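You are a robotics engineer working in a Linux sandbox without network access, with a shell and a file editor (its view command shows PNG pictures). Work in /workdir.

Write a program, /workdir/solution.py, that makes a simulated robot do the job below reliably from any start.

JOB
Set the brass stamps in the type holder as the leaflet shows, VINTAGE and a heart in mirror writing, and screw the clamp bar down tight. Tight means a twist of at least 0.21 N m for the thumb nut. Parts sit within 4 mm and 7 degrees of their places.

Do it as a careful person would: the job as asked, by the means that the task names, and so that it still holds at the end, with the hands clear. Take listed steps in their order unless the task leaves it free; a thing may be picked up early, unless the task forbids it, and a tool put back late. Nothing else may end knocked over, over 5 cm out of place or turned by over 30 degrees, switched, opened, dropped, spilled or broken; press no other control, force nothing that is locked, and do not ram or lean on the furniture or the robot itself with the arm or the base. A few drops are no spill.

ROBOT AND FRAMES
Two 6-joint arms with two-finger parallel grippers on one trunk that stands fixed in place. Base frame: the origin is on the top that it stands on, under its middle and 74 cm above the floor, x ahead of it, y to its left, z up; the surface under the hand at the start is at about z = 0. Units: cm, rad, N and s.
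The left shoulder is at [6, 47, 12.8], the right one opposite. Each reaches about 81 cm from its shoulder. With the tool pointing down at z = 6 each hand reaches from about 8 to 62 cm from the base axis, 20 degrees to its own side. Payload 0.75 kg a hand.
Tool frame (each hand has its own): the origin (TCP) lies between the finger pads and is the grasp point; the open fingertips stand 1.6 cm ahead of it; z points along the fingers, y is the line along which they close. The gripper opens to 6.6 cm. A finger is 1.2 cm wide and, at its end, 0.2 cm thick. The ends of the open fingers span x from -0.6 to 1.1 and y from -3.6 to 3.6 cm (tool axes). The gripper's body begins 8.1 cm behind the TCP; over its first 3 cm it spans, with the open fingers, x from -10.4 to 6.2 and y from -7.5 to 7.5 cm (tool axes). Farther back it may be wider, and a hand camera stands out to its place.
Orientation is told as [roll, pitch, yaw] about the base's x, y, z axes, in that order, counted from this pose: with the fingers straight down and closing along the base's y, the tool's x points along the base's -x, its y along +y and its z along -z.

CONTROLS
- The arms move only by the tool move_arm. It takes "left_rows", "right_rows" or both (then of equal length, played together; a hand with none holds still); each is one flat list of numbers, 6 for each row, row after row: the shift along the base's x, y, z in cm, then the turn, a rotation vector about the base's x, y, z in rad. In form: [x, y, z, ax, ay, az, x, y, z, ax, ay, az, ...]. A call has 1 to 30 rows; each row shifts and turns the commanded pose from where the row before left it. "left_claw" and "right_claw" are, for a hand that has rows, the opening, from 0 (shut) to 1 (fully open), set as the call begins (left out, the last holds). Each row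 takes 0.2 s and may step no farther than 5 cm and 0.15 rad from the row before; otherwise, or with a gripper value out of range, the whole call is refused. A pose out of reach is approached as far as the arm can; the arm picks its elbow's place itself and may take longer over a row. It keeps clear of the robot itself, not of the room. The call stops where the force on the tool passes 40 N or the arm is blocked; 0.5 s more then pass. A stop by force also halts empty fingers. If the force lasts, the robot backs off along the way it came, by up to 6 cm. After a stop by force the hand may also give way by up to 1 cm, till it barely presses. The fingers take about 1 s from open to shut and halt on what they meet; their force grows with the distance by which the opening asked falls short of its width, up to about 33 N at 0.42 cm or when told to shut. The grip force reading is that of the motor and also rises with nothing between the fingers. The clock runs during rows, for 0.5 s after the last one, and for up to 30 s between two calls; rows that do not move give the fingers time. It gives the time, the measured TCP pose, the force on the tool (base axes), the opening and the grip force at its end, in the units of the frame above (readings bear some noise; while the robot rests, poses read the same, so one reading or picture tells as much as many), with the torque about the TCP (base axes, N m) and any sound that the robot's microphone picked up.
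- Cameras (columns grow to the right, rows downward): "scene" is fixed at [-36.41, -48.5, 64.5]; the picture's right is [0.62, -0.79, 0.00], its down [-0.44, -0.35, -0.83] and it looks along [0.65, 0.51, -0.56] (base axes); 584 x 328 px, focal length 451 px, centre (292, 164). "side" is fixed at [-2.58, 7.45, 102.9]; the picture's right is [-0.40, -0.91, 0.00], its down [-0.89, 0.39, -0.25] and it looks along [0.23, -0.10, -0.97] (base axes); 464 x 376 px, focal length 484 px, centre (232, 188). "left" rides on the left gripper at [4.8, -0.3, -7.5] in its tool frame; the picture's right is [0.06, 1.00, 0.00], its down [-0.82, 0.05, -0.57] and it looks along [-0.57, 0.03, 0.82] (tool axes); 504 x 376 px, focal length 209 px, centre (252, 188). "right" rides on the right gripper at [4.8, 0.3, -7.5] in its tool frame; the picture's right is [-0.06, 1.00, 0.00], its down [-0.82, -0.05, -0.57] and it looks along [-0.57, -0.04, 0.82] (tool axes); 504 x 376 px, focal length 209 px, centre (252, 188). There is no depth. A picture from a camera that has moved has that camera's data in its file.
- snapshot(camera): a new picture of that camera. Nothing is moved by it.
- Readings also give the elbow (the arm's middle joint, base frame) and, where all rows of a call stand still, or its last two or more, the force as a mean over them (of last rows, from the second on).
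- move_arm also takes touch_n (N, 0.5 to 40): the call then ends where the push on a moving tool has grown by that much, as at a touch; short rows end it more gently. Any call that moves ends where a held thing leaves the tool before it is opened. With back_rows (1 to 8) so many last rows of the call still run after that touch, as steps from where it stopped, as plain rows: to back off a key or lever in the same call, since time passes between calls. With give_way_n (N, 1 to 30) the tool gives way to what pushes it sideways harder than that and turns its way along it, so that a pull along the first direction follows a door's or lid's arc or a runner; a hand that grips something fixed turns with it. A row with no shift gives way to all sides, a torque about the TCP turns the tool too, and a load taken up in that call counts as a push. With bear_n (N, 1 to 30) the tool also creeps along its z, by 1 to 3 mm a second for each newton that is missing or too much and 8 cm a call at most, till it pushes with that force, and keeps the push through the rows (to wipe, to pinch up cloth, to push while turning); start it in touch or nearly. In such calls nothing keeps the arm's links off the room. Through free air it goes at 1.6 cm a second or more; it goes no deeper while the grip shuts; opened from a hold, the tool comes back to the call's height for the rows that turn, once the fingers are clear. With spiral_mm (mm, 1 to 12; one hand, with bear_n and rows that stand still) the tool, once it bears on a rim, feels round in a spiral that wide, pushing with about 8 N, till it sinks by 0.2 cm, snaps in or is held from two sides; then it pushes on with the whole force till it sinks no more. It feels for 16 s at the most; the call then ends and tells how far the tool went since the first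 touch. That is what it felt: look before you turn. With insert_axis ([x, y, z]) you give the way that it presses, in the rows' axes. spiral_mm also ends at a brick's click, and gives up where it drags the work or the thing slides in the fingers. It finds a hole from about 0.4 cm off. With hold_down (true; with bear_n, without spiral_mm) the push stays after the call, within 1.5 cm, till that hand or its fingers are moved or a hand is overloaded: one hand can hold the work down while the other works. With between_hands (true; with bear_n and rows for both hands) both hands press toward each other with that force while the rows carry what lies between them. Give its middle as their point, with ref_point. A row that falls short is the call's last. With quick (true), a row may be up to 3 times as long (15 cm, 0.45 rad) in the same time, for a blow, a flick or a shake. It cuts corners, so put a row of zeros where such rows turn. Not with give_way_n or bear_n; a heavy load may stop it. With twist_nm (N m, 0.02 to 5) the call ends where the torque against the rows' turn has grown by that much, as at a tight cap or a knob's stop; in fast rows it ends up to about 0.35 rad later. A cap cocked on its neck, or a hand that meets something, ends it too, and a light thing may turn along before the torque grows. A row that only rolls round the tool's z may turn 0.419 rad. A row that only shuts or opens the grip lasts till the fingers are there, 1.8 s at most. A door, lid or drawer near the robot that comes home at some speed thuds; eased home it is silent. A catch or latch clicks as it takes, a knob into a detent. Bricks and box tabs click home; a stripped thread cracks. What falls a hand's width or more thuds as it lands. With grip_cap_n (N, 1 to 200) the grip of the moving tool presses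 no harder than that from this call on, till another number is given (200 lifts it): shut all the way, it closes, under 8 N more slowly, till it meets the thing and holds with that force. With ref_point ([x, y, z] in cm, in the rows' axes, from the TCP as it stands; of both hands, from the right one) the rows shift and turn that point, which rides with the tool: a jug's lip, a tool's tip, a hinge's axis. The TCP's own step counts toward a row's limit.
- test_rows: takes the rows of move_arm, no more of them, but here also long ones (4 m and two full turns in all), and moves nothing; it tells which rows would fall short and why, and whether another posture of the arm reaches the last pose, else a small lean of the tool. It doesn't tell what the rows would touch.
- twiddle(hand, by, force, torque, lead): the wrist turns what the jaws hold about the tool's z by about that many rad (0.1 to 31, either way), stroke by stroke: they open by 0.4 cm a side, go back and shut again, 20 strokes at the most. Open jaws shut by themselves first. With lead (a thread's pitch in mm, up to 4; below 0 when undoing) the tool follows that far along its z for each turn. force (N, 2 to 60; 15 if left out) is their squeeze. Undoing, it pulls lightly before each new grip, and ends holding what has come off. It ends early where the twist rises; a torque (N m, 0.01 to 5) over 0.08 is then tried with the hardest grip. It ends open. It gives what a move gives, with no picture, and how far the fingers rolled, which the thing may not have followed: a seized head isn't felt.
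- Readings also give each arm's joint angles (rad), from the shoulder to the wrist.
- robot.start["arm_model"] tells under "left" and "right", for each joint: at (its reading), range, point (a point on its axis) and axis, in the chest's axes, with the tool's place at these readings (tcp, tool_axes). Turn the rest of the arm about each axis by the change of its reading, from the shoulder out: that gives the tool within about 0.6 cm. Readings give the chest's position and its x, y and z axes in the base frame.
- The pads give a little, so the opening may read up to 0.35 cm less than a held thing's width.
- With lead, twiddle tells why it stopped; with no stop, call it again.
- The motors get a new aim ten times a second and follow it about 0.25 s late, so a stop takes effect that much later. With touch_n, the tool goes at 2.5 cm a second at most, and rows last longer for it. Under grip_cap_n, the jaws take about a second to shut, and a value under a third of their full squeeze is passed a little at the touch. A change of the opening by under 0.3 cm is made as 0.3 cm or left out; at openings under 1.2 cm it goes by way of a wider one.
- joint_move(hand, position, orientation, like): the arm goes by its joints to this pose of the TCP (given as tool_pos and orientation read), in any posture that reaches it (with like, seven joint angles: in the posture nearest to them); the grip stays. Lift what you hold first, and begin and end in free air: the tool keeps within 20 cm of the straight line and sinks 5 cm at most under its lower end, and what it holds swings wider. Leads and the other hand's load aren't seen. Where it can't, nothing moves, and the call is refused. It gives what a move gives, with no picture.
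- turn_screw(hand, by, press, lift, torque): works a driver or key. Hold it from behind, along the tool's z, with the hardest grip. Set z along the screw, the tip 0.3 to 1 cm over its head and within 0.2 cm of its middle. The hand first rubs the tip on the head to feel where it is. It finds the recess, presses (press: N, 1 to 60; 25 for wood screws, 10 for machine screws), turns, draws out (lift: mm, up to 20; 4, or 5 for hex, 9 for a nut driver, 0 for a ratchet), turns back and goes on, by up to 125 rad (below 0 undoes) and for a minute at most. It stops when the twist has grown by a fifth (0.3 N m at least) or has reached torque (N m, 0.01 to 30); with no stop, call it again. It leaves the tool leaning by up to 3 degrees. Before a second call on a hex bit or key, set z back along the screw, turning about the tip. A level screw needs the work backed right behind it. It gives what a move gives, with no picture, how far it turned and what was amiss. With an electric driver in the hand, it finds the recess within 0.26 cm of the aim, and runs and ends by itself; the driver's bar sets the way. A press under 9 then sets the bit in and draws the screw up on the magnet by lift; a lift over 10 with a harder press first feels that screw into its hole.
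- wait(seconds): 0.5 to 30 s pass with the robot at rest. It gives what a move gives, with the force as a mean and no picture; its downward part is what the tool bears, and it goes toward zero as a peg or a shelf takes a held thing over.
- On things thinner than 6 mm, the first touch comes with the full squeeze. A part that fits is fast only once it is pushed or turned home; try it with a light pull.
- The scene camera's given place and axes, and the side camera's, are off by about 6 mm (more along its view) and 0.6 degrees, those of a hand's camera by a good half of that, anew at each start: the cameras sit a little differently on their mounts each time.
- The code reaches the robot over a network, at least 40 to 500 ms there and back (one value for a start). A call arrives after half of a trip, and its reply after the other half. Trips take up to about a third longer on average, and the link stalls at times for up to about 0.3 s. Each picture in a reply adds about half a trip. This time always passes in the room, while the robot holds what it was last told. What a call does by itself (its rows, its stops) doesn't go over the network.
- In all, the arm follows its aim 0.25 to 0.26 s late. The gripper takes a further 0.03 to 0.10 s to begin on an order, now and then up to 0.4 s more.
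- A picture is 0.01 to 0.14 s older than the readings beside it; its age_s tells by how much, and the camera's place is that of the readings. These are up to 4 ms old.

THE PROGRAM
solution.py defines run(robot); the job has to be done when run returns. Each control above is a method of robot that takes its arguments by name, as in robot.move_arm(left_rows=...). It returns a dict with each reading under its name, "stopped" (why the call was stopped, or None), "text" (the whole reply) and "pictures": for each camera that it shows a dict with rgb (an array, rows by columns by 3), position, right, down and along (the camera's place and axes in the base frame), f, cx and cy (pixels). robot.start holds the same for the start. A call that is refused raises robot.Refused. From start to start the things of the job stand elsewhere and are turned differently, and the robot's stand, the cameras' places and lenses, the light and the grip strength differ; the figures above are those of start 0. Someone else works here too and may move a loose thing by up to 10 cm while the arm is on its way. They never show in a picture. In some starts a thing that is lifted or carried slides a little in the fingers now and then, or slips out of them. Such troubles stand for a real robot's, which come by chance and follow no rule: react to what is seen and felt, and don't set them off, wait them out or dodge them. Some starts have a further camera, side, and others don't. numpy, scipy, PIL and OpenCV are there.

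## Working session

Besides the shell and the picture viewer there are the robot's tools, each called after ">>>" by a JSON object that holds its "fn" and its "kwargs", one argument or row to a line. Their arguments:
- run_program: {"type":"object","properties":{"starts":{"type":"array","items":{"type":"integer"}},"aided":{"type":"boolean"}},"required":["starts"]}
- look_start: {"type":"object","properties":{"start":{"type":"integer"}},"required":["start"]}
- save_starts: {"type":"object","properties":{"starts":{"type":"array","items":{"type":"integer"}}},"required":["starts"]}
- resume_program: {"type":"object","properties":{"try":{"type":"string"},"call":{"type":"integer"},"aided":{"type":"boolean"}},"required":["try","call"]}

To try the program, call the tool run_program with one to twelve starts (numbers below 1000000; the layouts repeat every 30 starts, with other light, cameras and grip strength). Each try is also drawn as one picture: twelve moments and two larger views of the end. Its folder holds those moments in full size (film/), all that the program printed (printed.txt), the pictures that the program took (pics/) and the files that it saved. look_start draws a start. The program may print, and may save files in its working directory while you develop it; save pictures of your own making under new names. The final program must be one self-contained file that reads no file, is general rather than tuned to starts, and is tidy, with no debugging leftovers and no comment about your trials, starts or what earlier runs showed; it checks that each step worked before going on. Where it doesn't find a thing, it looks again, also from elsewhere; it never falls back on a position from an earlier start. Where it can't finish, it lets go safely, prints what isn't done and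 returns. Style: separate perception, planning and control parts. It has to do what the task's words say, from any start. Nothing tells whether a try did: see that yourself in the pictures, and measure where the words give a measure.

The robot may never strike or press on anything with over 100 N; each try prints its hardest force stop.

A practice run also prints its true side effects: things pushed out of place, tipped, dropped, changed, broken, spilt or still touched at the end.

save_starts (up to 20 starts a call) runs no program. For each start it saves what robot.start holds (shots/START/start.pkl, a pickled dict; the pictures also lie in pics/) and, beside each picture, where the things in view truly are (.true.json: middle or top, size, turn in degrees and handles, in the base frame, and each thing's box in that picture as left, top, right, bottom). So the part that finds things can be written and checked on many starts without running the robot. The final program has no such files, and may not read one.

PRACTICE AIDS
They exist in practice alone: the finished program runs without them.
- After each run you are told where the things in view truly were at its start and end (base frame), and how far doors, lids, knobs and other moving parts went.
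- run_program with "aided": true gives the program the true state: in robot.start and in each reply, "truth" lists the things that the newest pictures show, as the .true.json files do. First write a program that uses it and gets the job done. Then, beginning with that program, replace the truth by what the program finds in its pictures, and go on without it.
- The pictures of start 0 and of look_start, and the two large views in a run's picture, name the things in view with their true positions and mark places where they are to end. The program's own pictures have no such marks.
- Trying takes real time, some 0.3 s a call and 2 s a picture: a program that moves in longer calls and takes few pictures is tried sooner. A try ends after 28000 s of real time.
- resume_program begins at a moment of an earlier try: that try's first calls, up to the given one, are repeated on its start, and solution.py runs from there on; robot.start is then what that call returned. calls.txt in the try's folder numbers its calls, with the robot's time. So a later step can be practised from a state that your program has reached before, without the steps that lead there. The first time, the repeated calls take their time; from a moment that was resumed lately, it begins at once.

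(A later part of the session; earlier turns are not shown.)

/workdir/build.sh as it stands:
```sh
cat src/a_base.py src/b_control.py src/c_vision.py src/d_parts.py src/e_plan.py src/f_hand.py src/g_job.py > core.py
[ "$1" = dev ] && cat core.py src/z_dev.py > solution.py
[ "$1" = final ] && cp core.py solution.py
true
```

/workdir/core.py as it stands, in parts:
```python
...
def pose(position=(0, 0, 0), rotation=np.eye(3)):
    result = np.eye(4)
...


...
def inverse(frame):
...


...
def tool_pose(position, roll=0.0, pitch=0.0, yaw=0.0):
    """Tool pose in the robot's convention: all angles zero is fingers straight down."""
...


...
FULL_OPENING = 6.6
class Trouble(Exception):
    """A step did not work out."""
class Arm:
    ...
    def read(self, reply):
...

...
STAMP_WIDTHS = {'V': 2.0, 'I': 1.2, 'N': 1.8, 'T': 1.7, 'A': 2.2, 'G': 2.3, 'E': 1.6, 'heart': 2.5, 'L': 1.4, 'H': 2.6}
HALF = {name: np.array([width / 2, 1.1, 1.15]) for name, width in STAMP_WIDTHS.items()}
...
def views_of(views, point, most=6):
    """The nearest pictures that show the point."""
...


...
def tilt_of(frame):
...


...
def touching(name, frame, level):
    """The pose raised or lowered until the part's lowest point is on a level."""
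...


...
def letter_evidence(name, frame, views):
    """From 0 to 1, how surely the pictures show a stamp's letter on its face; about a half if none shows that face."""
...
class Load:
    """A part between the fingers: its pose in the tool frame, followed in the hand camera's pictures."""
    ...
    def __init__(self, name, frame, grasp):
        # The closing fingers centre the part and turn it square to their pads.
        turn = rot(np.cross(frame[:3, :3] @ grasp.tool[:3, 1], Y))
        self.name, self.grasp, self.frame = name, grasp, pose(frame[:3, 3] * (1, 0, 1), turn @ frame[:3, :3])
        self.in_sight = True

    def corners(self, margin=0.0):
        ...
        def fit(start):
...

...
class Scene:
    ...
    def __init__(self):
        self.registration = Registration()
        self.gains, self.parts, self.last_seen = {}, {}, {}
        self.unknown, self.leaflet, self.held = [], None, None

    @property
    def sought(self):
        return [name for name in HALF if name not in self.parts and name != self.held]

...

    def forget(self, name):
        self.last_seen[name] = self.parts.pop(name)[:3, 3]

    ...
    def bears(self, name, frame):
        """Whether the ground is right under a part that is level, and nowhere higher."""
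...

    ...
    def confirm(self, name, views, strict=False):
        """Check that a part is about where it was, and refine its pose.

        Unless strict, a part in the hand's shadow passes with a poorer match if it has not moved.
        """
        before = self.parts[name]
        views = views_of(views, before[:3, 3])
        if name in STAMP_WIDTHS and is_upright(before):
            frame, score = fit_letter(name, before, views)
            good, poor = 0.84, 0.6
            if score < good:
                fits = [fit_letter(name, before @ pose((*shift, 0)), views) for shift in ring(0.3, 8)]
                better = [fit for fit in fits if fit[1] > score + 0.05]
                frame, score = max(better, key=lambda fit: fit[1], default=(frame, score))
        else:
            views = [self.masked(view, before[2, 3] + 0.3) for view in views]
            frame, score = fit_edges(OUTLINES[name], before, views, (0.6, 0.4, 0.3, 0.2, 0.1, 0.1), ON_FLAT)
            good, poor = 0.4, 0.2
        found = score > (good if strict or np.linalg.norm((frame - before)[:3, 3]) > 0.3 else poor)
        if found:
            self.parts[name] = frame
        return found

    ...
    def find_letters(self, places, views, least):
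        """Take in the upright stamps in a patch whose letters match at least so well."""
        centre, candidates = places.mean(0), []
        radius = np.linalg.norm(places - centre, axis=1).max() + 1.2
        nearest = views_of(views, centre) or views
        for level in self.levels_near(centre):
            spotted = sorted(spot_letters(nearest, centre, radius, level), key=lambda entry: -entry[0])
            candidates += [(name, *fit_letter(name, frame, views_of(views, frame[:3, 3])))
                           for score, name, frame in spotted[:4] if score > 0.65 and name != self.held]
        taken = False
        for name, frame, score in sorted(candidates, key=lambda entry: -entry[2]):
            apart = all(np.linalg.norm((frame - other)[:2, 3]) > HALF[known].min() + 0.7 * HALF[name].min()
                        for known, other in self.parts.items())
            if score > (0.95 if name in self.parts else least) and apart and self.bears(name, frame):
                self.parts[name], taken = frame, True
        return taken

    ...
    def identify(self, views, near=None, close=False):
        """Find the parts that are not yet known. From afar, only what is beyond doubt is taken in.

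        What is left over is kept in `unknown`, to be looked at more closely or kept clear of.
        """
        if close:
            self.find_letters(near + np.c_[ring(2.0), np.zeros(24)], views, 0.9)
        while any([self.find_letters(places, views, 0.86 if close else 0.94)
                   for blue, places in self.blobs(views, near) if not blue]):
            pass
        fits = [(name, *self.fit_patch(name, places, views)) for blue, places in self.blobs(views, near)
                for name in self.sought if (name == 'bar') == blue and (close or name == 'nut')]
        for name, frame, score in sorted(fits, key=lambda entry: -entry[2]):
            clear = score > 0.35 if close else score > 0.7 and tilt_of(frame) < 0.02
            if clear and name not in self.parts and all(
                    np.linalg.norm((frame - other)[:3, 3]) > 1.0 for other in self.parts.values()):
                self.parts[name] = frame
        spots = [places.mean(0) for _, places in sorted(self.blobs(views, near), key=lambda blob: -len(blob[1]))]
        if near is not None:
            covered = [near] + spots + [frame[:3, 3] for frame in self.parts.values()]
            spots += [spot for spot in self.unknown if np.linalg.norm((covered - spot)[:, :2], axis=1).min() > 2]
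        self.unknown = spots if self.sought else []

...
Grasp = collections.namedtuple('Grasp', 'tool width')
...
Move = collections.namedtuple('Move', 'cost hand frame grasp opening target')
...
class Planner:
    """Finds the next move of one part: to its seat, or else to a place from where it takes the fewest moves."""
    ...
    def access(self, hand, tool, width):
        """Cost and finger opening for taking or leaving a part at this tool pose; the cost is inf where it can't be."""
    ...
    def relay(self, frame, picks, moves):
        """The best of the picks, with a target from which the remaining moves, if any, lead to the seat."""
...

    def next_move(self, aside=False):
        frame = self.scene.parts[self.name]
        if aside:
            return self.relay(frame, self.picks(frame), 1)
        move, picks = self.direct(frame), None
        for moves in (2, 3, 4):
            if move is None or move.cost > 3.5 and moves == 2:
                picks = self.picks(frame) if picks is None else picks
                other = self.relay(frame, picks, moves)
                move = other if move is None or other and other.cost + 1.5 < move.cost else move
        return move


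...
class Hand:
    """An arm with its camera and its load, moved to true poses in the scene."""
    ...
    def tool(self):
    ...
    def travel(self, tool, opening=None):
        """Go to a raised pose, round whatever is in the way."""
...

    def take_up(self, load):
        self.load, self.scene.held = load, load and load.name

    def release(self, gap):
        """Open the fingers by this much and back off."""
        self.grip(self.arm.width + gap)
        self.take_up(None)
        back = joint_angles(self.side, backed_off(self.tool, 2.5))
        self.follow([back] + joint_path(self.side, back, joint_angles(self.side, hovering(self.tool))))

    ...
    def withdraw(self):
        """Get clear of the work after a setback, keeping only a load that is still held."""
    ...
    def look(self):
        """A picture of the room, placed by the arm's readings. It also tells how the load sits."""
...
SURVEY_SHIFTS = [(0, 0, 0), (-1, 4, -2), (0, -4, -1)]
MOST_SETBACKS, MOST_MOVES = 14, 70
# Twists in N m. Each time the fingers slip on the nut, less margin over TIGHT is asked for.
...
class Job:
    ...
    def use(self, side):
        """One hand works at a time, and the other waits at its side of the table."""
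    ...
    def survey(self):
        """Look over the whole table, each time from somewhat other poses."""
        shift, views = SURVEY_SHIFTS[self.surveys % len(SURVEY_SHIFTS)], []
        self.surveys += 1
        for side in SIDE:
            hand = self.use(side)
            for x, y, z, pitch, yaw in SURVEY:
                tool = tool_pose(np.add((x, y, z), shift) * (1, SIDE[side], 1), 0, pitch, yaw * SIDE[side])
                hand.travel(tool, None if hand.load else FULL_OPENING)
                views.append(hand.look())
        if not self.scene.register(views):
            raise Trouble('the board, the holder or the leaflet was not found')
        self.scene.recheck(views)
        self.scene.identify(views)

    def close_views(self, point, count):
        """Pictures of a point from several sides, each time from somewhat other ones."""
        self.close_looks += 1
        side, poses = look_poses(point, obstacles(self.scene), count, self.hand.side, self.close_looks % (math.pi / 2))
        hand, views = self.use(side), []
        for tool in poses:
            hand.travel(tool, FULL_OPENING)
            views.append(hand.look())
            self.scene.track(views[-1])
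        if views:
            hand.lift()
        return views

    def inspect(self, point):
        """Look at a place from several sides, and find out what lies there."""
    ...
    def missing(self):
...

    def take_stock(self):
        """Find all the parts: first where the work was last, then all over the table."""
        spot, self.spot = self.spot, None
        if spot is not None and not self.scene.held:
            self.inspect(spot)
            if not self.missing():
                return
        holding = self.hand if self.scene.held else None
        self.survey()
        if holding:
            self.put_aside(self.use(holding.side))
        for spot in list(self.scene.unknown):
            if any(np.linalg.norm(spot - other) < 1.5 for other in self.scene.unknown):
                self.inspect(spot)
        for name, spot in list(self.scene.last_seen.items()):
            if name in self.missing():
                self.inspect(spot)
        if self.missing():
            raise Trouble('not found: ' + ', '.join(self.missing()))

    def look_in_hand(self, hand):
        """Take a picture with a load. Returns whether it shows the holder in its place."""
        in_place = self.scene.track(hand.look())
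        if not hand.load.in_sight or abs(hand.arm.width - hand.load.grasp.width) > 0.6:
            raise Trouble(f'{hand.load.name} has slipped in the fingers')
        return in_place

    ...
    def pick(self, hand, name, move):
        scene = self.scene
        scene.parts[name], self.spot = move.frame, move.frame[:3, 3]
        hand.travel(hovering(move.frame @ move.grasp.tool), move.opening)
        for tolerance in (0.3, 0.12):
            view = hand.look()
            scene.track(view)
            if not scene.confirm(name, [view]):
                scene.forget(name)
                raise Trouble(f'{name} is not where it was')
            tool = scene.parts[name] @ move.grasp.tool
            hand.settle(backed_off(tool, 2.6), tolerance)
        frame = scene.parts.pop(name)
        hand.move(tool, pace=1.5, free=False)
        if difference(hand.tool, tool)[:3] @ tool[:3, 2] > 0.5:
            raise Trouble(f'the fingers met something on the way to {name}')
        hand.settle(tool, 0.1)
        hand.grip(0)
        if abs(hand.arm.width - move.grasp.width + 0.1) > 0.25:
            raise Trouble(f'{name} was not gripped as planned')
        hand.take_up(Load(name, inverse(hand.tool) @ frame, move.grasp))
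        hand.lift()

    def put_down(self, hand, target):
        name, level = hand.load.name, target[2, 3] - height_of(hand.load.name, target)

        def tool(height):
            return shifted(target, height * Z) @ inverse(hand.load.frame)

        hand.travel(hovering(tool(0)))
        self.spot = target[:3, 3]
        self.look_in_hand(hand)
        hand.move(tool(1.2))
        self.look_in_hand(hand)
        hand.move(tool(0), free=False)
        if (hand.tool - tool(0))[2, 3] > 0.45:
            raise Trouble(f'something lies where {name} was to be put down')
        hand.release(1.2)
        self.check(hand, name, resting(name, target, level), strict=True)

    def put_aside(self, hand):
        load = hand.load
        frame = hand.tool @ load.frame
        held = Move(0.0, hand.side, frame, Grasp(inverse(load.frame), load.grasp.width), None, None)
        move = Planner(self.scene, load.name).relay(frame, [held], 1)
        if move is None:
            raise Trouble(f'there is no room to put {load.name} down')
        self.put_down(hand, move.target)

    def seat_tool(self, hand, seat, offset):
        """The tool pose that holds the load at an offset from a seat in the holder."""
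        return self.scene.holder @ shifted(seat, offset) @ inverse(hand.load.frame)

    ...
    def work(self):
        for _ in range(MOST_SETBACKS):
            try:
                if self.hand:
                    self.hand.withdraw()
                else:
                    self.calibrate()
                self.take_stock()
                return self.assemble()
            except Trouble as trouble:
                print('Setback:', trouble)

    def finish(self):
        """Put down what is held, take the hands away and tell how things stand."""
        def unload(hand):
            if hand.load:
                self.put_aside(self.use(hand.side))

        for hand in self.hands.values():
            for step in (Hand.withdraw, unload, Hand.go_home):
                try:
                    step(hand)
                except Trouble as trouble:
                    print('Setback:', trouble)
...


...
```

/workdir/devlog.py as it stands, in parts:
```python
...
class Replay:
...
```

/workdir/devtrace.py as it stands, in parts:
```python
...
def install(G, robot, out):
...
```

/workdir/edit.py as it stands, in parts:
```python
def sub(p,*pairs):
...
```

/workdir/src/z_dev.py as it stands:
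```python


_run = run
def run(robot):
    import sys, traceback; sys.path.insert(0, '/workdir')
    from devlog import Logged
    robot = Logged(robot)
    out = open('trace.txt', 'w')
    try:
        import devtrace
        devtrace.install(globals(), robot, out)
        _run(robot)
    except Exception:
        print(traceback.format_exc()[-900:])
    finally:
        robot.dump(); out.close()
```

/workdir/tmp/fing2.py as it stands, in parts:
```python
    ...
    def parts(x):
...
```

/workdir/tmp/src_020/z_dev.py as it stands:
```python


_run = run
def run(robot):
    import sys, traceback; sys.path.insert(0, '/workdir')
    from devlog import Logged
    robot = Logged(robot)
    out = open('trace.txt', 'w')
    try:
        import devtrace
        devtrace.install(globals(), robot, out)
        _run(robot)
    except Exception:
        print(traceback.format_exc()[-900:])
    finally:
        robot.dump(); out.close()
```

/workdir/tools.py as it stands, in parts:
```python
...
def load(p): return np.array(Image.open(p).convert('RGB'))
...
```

```bash
cd /workdir && cat > tmp/ed5.py <<'E'
from edit import sub
sub('d_parts.py',
('''        self.gains, self.parts, self.last_seen = {}, {}, {}
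        self.unknown, self.leaflet, self.held = [], None, None
''','''        self.gains, self.leaflet = {}, None
        self.parts = {}
        self.guessed = set()  # stamps that were told by their shape alone
        self.last_seen = {}  # where parts have gone missing
        self.unknown = []  # places where something lies that has no name yet
'''),
('if name not in self.parts and name != self.held]','if name not in self.parts]'),
('if score > 0.65 and name != self.held]','if score > 0.65]'),
('''    def forget(self, name):
''','''    def take_in(self, name, frame, guessed=False):
        """Note where a part is. Whatever had its name before needs another look."""
        if name in self.parts:
            self.unknown.append(self.parts[name][:3, 3])
        self.parts[name] = frame
        self.guessed = self.guessed | {name} if guessed else self.guessed - {name}

    def is_open(self, name):
        return name not in self.parts or name in self.guessed

    def forget(self, name):
'''),
('''            if score > (0.95 if name in self.parts else least) and apart and self.bears(name, frame):
                self.parts[name], taken = frame, True
''','''            if score > (least if self.is_open(name) else 0.95) and apart and self.bears(name, frame):
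                self.take_in(name, frame)
                taken = True
'''),
('''                for name in self.sought if (name == 'bar') == blue and (close or name == 'nut')]
        for name, frame, score in sorted(fits, key=lambda entry: -entry[2]):
            clear = score > 0.35 if close else score > 0.7 and tilt_of(frame) < 0.02
            if clear and name not in self.parts and all(
                    np.linalg.norm((frame - other)[:3, 3]) > 1.0 for other in self.parts.values()):
                self.parts[name] = frame
''','''                for name in HALF if self.is_open(name) and (name == 'bar') == blue and (close or name == 'nut')]
        for name, frame, score in sorted(fits, key=lambda entry: -entry[2]):
            clear = score > 0.35 if close else score > 0.7 and tilt_of(frame) < 0.02
            if clear and all(np.linalg.norm((frame - other)[:3, 3]) > 1.0 for other in self.parts.values()):
                guessed = name in STAMP_WIDTHS and letter_evidence(name, frame, views_of(views, frame[:3, 3])) < 0.9
                if name not in self.parts or (name in self.guessed and not guessed):
                    self.take_in(name, frame, guessed)
'''),
('''                frame, score = max(better, key=lambda fit: fit[1], default=(frame, score))
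''','''                frame, score = max(better, key=lambda fit: fit[1], default=(frame, score))
            if score > good:
                self.guessed = self.guessed - {name}
'''))
sub('f_hand.py',
('''    def take_up(self, load):
        self.load, self.scene.held = load, load and load.name

''',''),
('''        self.take_up(None)
        back''','''        self.load = None
        back'''),
('''                self.take_up(None)''','''                self.load = None'''))
sub('e_plan.py',
('''    def next_move(self, aside=False):''','''    def place_for(self, hand, frame, grasp):
        """A pose in which to leave the part that a hand holds: level if that can be, else as it sits in the fingers."""
        move = self.relay(frame, [Move(0.0, hand, frame, grasp, None, None)], 1)
        if move:
            return move.target
        for height, (_, spot), yaw in itertools.product((0, 0.4, 0.8, 1.5), self.spots, (0, -1, 1)):
            turn = tool_pose(spot, yaw=yaw)[:3, :3] @ grasp.tool[:3, :3].T
            target = touching(self.name, pose(spot, turn), spot[2] + height)
            if self.access(hand, target @ grasp.tool, grasp.width)[0] < np.inf:
                return target
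        return None

    def next_move(self, aside=False):'''))
s=open('src/g_job.py').read()
a=s.index('    def take_stock('); b=s.index('    def look_in_hand(')
s=s[:a]+'''    def inspect_doubtful(self):
        """Look closely at all that has no name yet, and where the missing parts were last."""
        inspected = []
        while len(inspected) < MOST_INSPECTIONS:
            lost = [spot for name, spot in self.scene.last_seen.items() if name in self.missing()]
            spots = [spot for spot in self.scene.unknown + lost
                     if all(np.linalg.norm((spot - other)[:2]) > 1.5 for other in inspected)]
            if not spots:
                break
            inspected.append(spots[0])
            self.inspect(spots[0])

    def take_stock(self):
        """Find all the parts: first where the work was last, then all over the table."""
        spot, self.spot = self.spot, None
        if spot is not None:
            self.inspect(spot)
        if spot is None or self.missing():
            self.survey()
            self.inspect_doubtful()

'''+s[b:]
a=s.index('    def put_aside('); b=s.index('    def seat_tool(')
s=s[:a]+'''    def unload(self, hand):
        """Put down what a hand still holds after a setback."""
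        if hand.load:
            name, grasp = hand.load.name, Grasp(inverse(hand.load.frame), hand.load.grasp.width)
            target = Planner(self.scene, name).place_for(hand.side, hand.tool @ hand.load.frame, grasp)
            if target is None:
                raise Trouble(f'there is no room to put {name} down')
            self.put_down(hand, target)
            self.spot = None

'''+s[b:]
open('src/g_job.py','w').write(s)
sub('g_job.py',
('MOST_SETBACKS, MOST_MOVES = 14, 70','MOST_SETBACKS, MOST_MOVES, MOST_INSPECTIONS = 20, 70, 14'),
('hand.travel(tool, None if hand.load else FULL_OPENING)','hand.travel(tool, FULL_OPENING)'),
('hand.take_up(Load(name, inverse(hand.tool) @ frame, move.grasp))','hand.load = Load(name, inverse(hand.tool) @ frame, move.grasp)'),
('''        if (hand.tool - tool(0))[2, 3] > 0.45:
''','''        # A part that touches down early at a second place too just sits lower in the fingers than it seemed to.
        if (hand.tool - tool(0))[2, 3] > 0.45 and not hand.load.touched_early:
            hand.load.touched_early = True
            self.scene.unknown.append(target[:3, 3])
'''),
('''                    self.hand.withdraw()
''','''                    self.hand.withdraw()
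                    self.unload(self.hand)
'''),
('''        def unload(hand):
            if hand.load:
                self.put_aside(self.use(hand.side))

''',''),
('(Hand.withdraw, unload, Hand.go_home)','(Hand.withdraw, self.unload, Hand.withdraw, self.unload, Hand.go_home)'))
sub('d_parts.py',('''        self.in_sight = True
''','''        self.in_sight, self.touched_early = True, False
'''))
E
./py tmp/ed5.py && sh build.sh dev && awk 'length>120' core.py; grep -n "held\b" core.py | head; cat > tmp/f9.py <<'E'
import core,devlog,devtrace,sys
robot=devlog.Replay('runs/021_start191',125); devtrace.install(vars(core),robot,sys.stdout)
job=core.Job(robot)
try: job.work()
except devlog.End as e: print('END',e,job.scene.guessed)
E
./py tmp/f9.py | tail -9 | cut -c1-200; python show.py runs/021_start191 89 91 93 95
```

```text
1608:        """Get clear of the work after a setback, keeping only a load that is still held."""
2014:        """Put down what is held, take the hands away and tell how things stand."""
 104       [39.62 -0.39  2.3 ] yaw 4 tilt 0 | T [10.97 14.53  1.18] yaw 94 tilt 0 | true [11.  14.5] z 1.18 yaw 94 tilt 0
 113 inspected [ 39.41 -11.73   1.82] sought ['N', 'A'] unknown [[16.0, -4.0], [44.0, -21.0]]
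 113       [ 39.12 -12.02   2.32] yaw 133 tilt 0 | G [22.62 13.96  1.2 ] yaw -137 tilt 0 | true [22.6 14. ] z 1.18 yaw -135 tilt 0
 124 inspected [15.5  -4.27  1.82] sought ['A'] unknown [[44.0, -21.0]]
 124       [14.74 -4.72  2.29] yaw 83 tilt 0 | N [ 15.21 -10.27   1.17] yaw 173 tilt 0 | true [ 15.2 -10.3] z 1.18 yaw -7 tilt 0
 124 !!!! Setback: not found: A
[124] Setback: not found: A
 124 survey
END end set()
```

View /workdir/tmp/a.png

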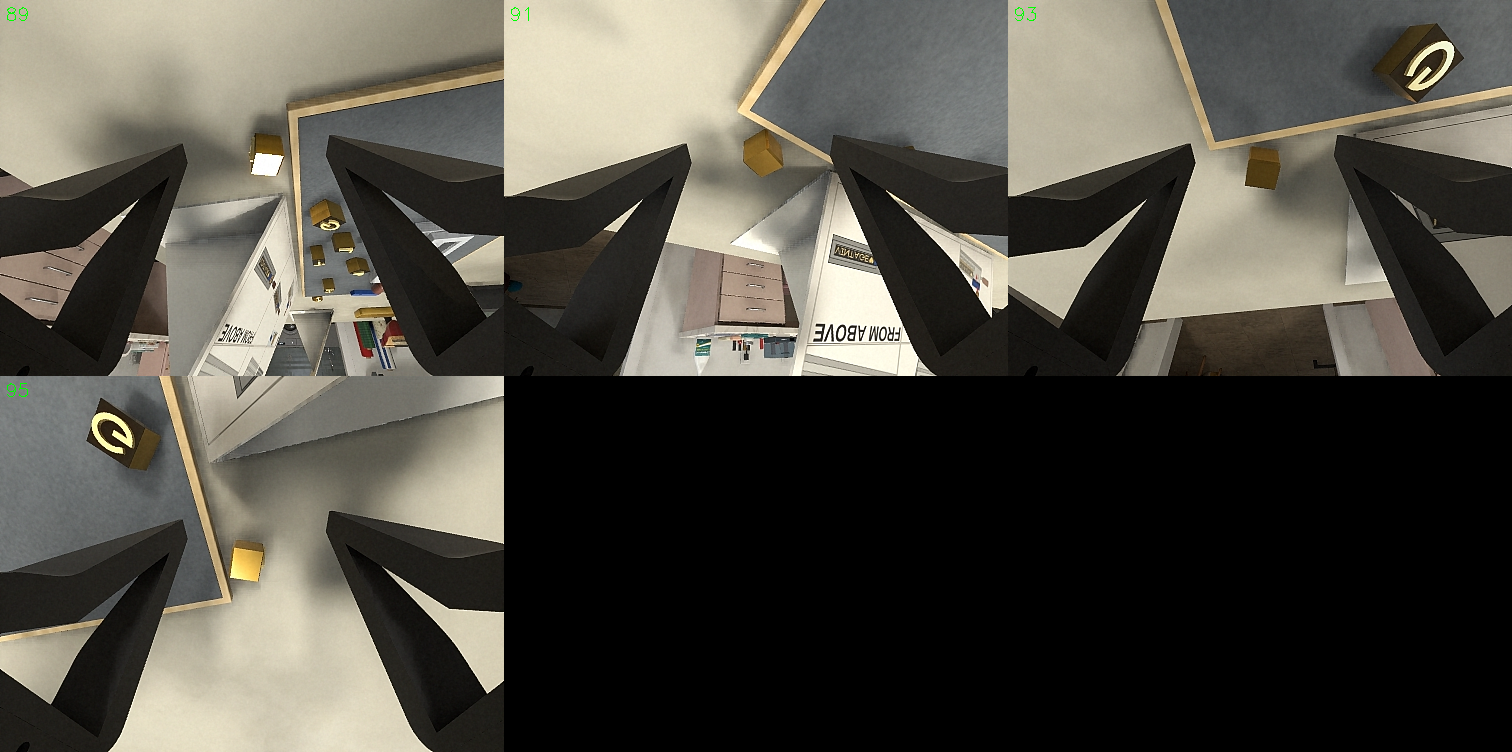

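```bash
cd /workdir && ls && sh build.sh dev && wc -l src/*.py solution.py && ls runs | tail -30 && df -h . | tail -1
```

```text
__pycache__
build.sh
core.py
dev.py
devlog.py
devtrace.py
edit.py
explib.py
kin.py
pics
py
replay.py
runs
shots
show.py
solution.py
src
start0
tmp
tools.py
vis0.py
   133 src/a_base.py
   111 src/b_control.py
   353 src/c_vision.py
   598 src/d_parts.py
   345 src/e_plan.py
    94 src/f_hand.py
   397 src/g_job.py
    21 src/x_ctl.py
    51 src/x_explore.py
   101 src/x_mech.py
    23 src/x_nut.py
    16 src/z_dev.py
  2047 solution.py
  4290 total
018_start97
018_start99
019_start117
019_start123
019_start130
019_start134
019_start136
019_start137
019_start138
019_start91
020_start117
020_start136
020_start142
020_start144
020_start145
020_start146
020_start148
020_start151
021_start180
021_start182
021_start184
021_start185
021_start186
021_start187
021_start188
021_start189
021_start191
021_start192
021_start193
021_start195
/dev/vda        252G  3.1G   79G   4% /
```

```bash
cd /workdir && cat src/g_job.py
```

```text
# ----------------------------------------------------------------------------------------------
# The job
# ----------------------------------------------------------------------------------------------

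# Tool poses (x, y toward the hand's own side, z, pitch, yaw) from which a hand sees its half of the table.
SURVEY = [(16, 32, 18, 0, 0), (26, 34, 18, 0, 0), (28, 32, 18, -0.35, 0), (30, 32, 18, -0.65, 0),
          (30, 10, 18, -0.65, 0), (28, 12, 18, -0.35, 0), (25, 8, 18, 0, 0), (16, 11, 18, 0, 0),
          (24, 6, 15, 0, -1.5), (26, 20, 15, -0.3, -1.5), (24, 24, 15, 0, 1.5), (26, 8, 15, -0.2, 1.5)]
SURVEY_SHIFTS = [(0, 0, 0), (-1, 4, -2), (0, -4, -1)]
MOST_SETBACKS, MOST_MOVES, MOST_INSPECTIONS = 20, 70, 14
# Twists in N m. Each time the fingers slip on the nut, less margin over TIGHT is asked for.
SNUG, TIGHT = 0.1, 0.21
TWIST_AIMS = TIGHT + np.array([0.08, 0.05, 0.04, 0.03, 0.02, 0.02])


class Job:
    def __init__(self, robot):
        self.scene = Scene()
        self.hands = {side: Hand(robot, side, self.scene) for side in SIDE}
        self.hand, self.surveys, self.close_looks, self.moves = None, 0, 0, 0
        self.spot = None
        self.turned, self.tight = 0.0, False

    # Looking

    def use(self, side):
        """One hand works at a time, and the other waits at its side of the table."""
        if self.hand not in (None, self.hands[side]):
            self.hand.go_home()
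        self.hand = self.hands[side]
        return self.hand

    def calibrate(self):
        for hand in self.hands.values():
            hand.move(hand.home)
        for side, hand in self.hands.items():
            hand.move(tool_pose((32, 46 * SIDE[side], 10), 0, 0.35))
            views = []
            for opening in (FULL_OPENING, 3.6, 1.5):
                hand.grip(opening)
                views.append(hand.picture())
            self.scene.registration.mounts[side] = find_mount(side, views)
            hand.move(hand.home, opening=FULL_OPENING)

    def survey(self):
        """Look over the whole table, each time from somewhat other poses."""
        shift, views = SURVEY_SHIFTS[self.surveys % len(SURVEY_SHIFTS)], []
        self.surveys += 1
        for side in SIDE:
            hand = self.use(side)
            for x, y, z, pitch, yaw in SURVEY:
                tool = tool_pose(np.add((x, y, z), shift) * (1, SIDE[side], 1), 0, pitch, yaw * SIDE[side])
                hand.travel(tool, FULL_OPENING)
                views.append(hand.look())
        if not self.scene.register(views):
            raise Trouble('the board, the holder or the leaflet was not found')
        self.scene.recheck(views)
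        self.scene.identify(views)

    def close_views(self, point, count):
        """Pictures of a point from several sides, each time from somewhat other ones."""
        self.close_looks += 1
        side, poses = look_poses(point, obstacles(self.scene), count, self.hand.side, self.close_looks % (math.pi / 2))
        hand, views = self.use(side), []
        for tool in poses:
            hand.travel(tool, FULL_OPENING)
            views.append(hand.look())
            self.scene.track(views[-1])
        if views:
            hand.lift()
        return views

    def inspect(self, point):
        """Look at a place from several sides, and find out what lies there."""
        views = self.close_views(point, 4)
        if views:
            self.scene.recheck(views, point)
            self.scene.identify(views, point, close=True)

    def missing(self):
        return [name for name in ORDER if name not in self.scene.parts]

    def inspect_doubtful(self):
        """Look closely at all that has no name yet, and where the missing parts were last."""
        inspected = []
        while len(inspected) < MOST_INSPECTIONS:
            lost = [spot for name, spot in self.scene.last_seen.items() if name in self.missing()]
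            spots = [spot for spot in self.scene.unknown + lost
                     if all(np.linalg.norm((spot - other)[:2]) > 1.5 for other in inspected)]
            if not spots:
                break
            inspected.append(spots[0])
            self.inspect(spots[0])

    def take_stock(self):
        """Find all the parts: first where the work was last, then all over the table."""
        spot, self.spot = self.spot, None
        if spot is not None:
            self.inspect(spot)
        if spot is None or self.missing():
            self.survey()
            self.inspect_doubtful()

    def look_in_hand(self, hand):
        """Take a picture with a load. Returns whether it shows the holder in its place."""
        in_place = self.scene.track(hand.look())
        if not hand.load.in_sight or abs(hand.arm.width - hand.load.grasp.width) > 0.6:
            raise Trouble(f'{hand.load.name} has slipped in the fingers')
        return in_place

    def check(self, hand, name, frame, strict=False):
        """See that a part just let go has come to rest at this pose; if not, find out where it is."""
        self.scene.parts[name] = frame
        view = hand.look()
        self.scene.track(view)
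        if not (is_upright(frame) and self.scene.confirm(name, [view], strict)):
            self.scene.forget(name)
            self.inspect(frame[:3, 3])
        if name not in self.scene.parts:
            self.spot = None
            raise Trouble(f'{name} is not where it was put')

    # Moving parts

    def pick(self, hand, name, move):
        scene = self.scene
        scene.parts[name], self.spot = move.frame, move.frame[:3, 3]
        hand.travel(hovering(move.frame @ move.grasp.tool), move.opening)
        for tolerance in (0.3, 0.12):
            view = hand.look()
            scene.track(view)
            if not scene.confirm(name, [view]):
                scene.forget(name)
                raise Trouble(f'{name} is not where it was')
            tool = scene.parts[name] @ move.grasp.tool
            hand.settle(backed_off(tool, 2.6), tolerance)
        frame = scene.parts.pop(name)
        hand.move(tool, pace=1.5, free=False)
        if difference(hand.tool, tool)[:3] @ tool[:3, 2] > 0.5:
            raise Trouble(f'the fingers met something on the way to {name}')
        hand.settle(tool, 0.1)
        hand.grip(0)
        if abs(hand.arm.width - move.grasp.width + 0.1) > 0.25:
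            raise Trouble(f'{name} was not gripped as planned')
        hand.load = Load(name, inverse(hand.tool) @ frame, move.grasp)
        hand.lift()

    def put_down(self, hand, target):
        name, level = hand.load.name, target[2, 3] - height_of(hand.load.name, target)

        def tool(height):
            return shifted(target, height * Z) @ inverse(hand.load.frame)

        hand.travel(hovering(tool(0)))
        self.spot = target[:3, 3]
        self.look_in_hand(hand)
        hand.move(tool(1.2))
        self.look_in_hand(hand)
        hand.move(tool(0), free=False)
        # A part that touches down early at a second place too just sits lower in the fingers than it seemed to.
        if (hand.tool - tool(0))[2, 3] > 0.45 and not hand.load.touched_early:
            hand.load.touched_early = True
            self.scene.unknown.append(target[:3, 3])
            raise Trouble(f'something lies where {name} was to be put down')
        hand.release(1.2)
        self.check(hand, name, resting(name, target, level), strict=True)

    def unload(self, hand):
        """Put down what a hand still holds after a setback."""
        if hand.load:
            name, grasp = hand.load.name, Grasp(inverse(hand.load.frame), hand.load.grasp.width)
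            target = Planner(self.scene, name).place_for(hand.side, hand.tool @ hand.load.frame, grasp)
            if target is None:
                raise Trouble(f'there is no room to put {name} down')
            self.put_down(hand, target)
            self.spot = None

    def seat_tool(self, hand, seat, offset):
        """The tool pose that holds the load at an offset from a seat in the holder."""
        return self.scene.holder @ shifted(seat, offset) @ inverse(hand.load.frame)

    def offset_from(self, hand, seat):
        return (inverse(self.scene.holder) @ hand.tool @ hand.load.frame - seat)[:3, 3]

    def look_at_holder(self, hand):
        if not self.look_in_hand(hand):
            raise Trouble('the holder is not where it was')

    def come_over(self, hand, seat):
        hand.travel(hovering(self.seat_tool(hand, seat, 0 * Z)))
        self.spot = (self.scene.holder @ seat)[:3, 3]
        self.look_at_holder(hand)

    def line_up(self, hand, seat, offset):
        """Hold the load exactly at an offset from its seat, by a close look."""
        hand.settle(self.seat_tool(hand, seat, offset), 0.2)
        self.look_at_holder(hand)
        hand.settle(self.seat_tool(hand, seat, offset), 0.06)

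    def lower(self, hand, seat, offset):
        """Lower the load to an offset from its seat. False if it comes to stand on something higher."""
        hand.move(self.seat_tool(hand, seat, offset), free=False)
        return self.offset_from(hand, seat)[2] < offset[2] + 0.4

    def set_stamp(self, hand):
        """Lower a stamp between the rails a little behind its seat, and slide it up to the stamp before."""
        name, behind = hand.load.name, -0.45
        seat = SEATS[name]
        self.come_over(hand, seat)
        hand.move(self.seat_tool(hand, seat, (behind, 0, 2.8)))
        for across in (0, 0, 0.14, -0.14):
            self.line_up(hand, seat, (behind, across, 1.3))
            if self.lower(hand, seat, (behind, across, 0.05)):
                break
        else:
            raise Trouble(f'{name} does not go down between the rails')
        for push in (0.22, 0.4):
            hand.move(self.seat_tool(hand, seat, (push, across, 0.05)), free=False)
            if self.offset_from(hand, seat)[0] < push - 0.12:
                break
        hand.release(1.3)
        self.check(hand, name, self.scene.holder @ seat)

    def set_bar(self, hand):
        """Bring the bar's nose up to the heart just above the stud, then lower its hole over the stud."""
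        seat = SEATS['bar']
        self.come_over(hand, seat)
        above = STUD_TOP - FLOOR + 0.22
        hand.move(self.seat_tool(hand, seat, (-0.35, 0, 3.0)))
        hand.settle(self.seat_tool(hand, seat, (-0.35, 0, above)), 0.15)
        for along, across in ((0, 0), (0, 0), (-0.13, 0), (0.13, 0), (0, 0.13), (0, -0.13)):
            self.line_up(hand, seat, (along, across, above))
            if all(self.lower(hand, seat, (along, across, height)) for height in (1.0, 0.0)):
                break
        else:
            raise Trouble('the bar does not go down over the stud')
        hand.release(1.3)
        self.check(hand, 'bar', self.scene.holder @ seat)

    # The nut

    def nut_is_on(self):
        """Whether the nut is on its thread, so that pulling at it would lift the holder."""
        miss = (inverse(self.scene.holder) @ self.scene.parts['nut'] - SEATS['nut'])[:2, 3]
        return self.tight or (self.turned > 0 and np.linalg.norm(miss) < 0.8)

    def nut_height(self):
        """Height of the nut's middle in the holder, as far as it has been turned."""
        return max(STUD_TOP + 0.6 - self.turned * THREAD_PITCH / (2 * math.pi), SEATS['nut'][2, 3])

    def stroke(self, hand, grasp_tool, roll, screwing=True):
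        """Roll the wrist about the stud; when screwing, follow the nut down with a light push."""
        start, path = hand.q[5], []
        rolls = np.linspace(start, roll, 2 + int(abs(roll - start) / 0.13))
        for before, after in zip(rolls, rolls[1:]):
            self.turned += (after - before) * screwing
            height = self.nut_height() - 0.06 * screwing
            path.append(joint_angles(hand.side, nut_tool(hand.side, self.scene.holder, grasp_tool, height, after)))
        hand.follow(path, free=False)

    def set_nut(self, hand):
        """Set the nut level on the stud and give it its first turn."""
        scene, self.turned = self.scene, 0.0
        low, high = screwing_range(hand.side, self.seat_tool(hand, SEATS['nut'], 0 * Z), obstacles(scene))
        tool = nut_tool(hand.side, scene.holder, inverse(hand.load.frame), self.nut_height(), low)
        seat = inverse(scene.holder) @ tool @ hand.load.frame
        self.come_over(hand, seat)
        hand.move(self.seat_tool(hand, seat, 1.4 * Z))
        self.line_up(hand, seat, 0.4 * Z)
        hand.move(self.seat_tool(hand, seat, -0.2 * Z), free=False)
        self.stroke(hand, inverse(hand.load.frame), high - 0.1)
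        hand.release(1.1)
        self.check(hand, 'nut', scene.holder @ pose((STUD, 0, self.nut_height())))

    def screw_gently(self, hand, high, idle):
        """Turn the nut in small steps till the twist is high enough, the fingers slip or the stroke ends.

        Returns the highest mean twist of three steps. idle collects the torques read while the nut runs free.
        """
        start, twists, means = hand.q[5], [0.0, 0.0], [0.0]
        while hand.q[5] < high and means[-1] < TWIST_AIMS[0]:
            torque = hand.arm.roll(0.035 if max(twists[-3:]) > SNUG else 0.12)
            twists.append(torque - np.median(idle))
            means.append(np.mean(twists[-3:]))
            if max(twists[-3:]) < SNUG:
                idle.append(torque)
            if max(means) > max(SNUG, *means[-3:]):
                break
        self.turned += hand.q[5] - start
        return max(means)

    def tighten(self):
        """Screw the nut down stroke by stroke, feeling for the twist as it nears the bar."""
        scene, grasp = self.scene, setting_grasps('nut')[0]
        seated, boxes = scene.holder @ SEATS['nut'] @ grasp.tool, obstacles(scene, 'nut')
        ranges = {side: screwing_range(side, seated, boxes) for side in SIDE}
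        hand = self.use(max(SIDE, key=lambda side: np.ptp(ranges[side]) + 0.5 * (side == self.hand.side)))
        (low, high), idle, self.spot = ranges[hand.side], [], seated[:3, 3]
        if high - low < 1:
            raise Trouble('there is no room to turn the nut')
        hand.travel(hovering(nut_tool(hand.side, scene.holder, grasp.tool, self.nut_height(), low)), 4.0)
        if not scene.track(hand.look()):
            self.spot = None
            raise Trouble('the holder is not where it was')
        tool = nut_tool(hand.side, scene.holder, grasp.tool, self.nut_height(), low)
        hand.settle(backed_off(tool, 1.6), 0.1)
        hand.settle(tool, 0.07)
        idle += [hand.arm.roll(0.05) for _ in range(3)]
        limit, slips = self.turned + 45, 0
        while not self.tight:
            hand.grip(0)
            if abs(hand.arm.width - 2.85) > 0.3 or self.turned > limit or slips == len(TWIST_AIMS) - 1:
                raise Trouble('the nut does not screw down')
            if self.turned < 23:
                self.stroke(hand, grasp.tool, min(high - 0.1, hand.q[5] + 24 - self.turned))
            if self.turned >= 23:
                twist = self.screw_gently(hand, high - 0.15, idle)
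                slips += int(twist > SNUG and hand.q[5] < high - 0.15)
                self.tight = twist >= TWIST_AIMS[slips]
            if not self.tight:
                hand.grip(4.0)
                self.stroke(hand, grasp.tool, low, screwing=False)
                hand.settle(nut_tool(hand.side, scene.holder, grasp.tool, self.nut_height(), low), 0.07)
        hand.release(1.1)
        scene.parts['nut'] = scene.holder @ SEATS['nut']

    # The whole

    def review(self, names):
        """Look along the holder and make sure that these parts are seated."""
        views = [view for x in (11, 4, -4) for view in self.close_views(apply(self.scene.holder, (x, 0, 3)), 2)]
        self.spot = None
        for name in [name for name in names if not self.scene.confirm(name, views, strict=True)]:
            if name in self.scene.parts:
                self.inspect(self.scene.parts[name][:3, 3])
        if not all(is_seated(self.scene, name) for name in names):
            raise Trouble('not seated: ' + ', '.join(name for name in names if not is_seated(self.scene, name)))

    def move_part(self, name, aside):
        move = Planner(self.scene, name).next_move(aside) or Planner(self.scene, name, least_room=-0.2).next_move(aside)
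        if move is None:
            self.spot = self.scene.parts[name][:3, 3]
            self.scene.forget(name)
            raise Trouble(f'no way was found to grip {name}')
        hand = self.use(move.hand)
        self.pick(hand, name, move)
        if move.target is not None:
            self.put_down(hand, move.target)
        else:
            {'bar': self.set_bar, 'nut': self.set_nut}.get(name, self.set_stamp)(hand)

    def assemble(self):
        while self.moves < MOST_MOVES:
            if self.missing():
                raise Trouble('not found: ' + ', '.join(self.missing()))
            name, aside = next_part(self.scene)
            if name is None or self.nut_is_on():
                if not self.tight:
                    self.tighten()
                return self.review(ORDER)
            if name == 'bar' and not aside:
                self.review(LINE)
            self.moves += 1
            self.move_part(name, aside)

    def work(self):
        for _ in range(MOST_SETBACKS):
            try:
                if self.hand:
                    self.hand.withdraw()
                    self.unload(self.hand)
                else:
                    self.calibrate()
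                self.take_stock()
                return self.assemble()
            except Trouble as trouble:
                print('Setback:', trouble)

    def finish(self):
        """Put down what is held, take the hands away and tell how things stand."""
        for hand in self.hands.values():
            for step in (Hand.withdraw, self.unload, Hand.withdraw, self.unload, Hand.go_home):
                try:
                    step(hand)
                except Trouble as trouble:
                    print('Setback:', trouble)
        undone = [name + ' is not in its place' for name in ORDER if not is_seated(self.scene, name)]
        undone += [] if self.tight else ['the nut is not tight']
        print('Not done: ' + '; '.join(undone) if undone else 'Done: the line is set and the clamp is tight.')


def run(robot):
    job = Job(robot)
    try:
        job.work()
    finally:
        job.finish()
```

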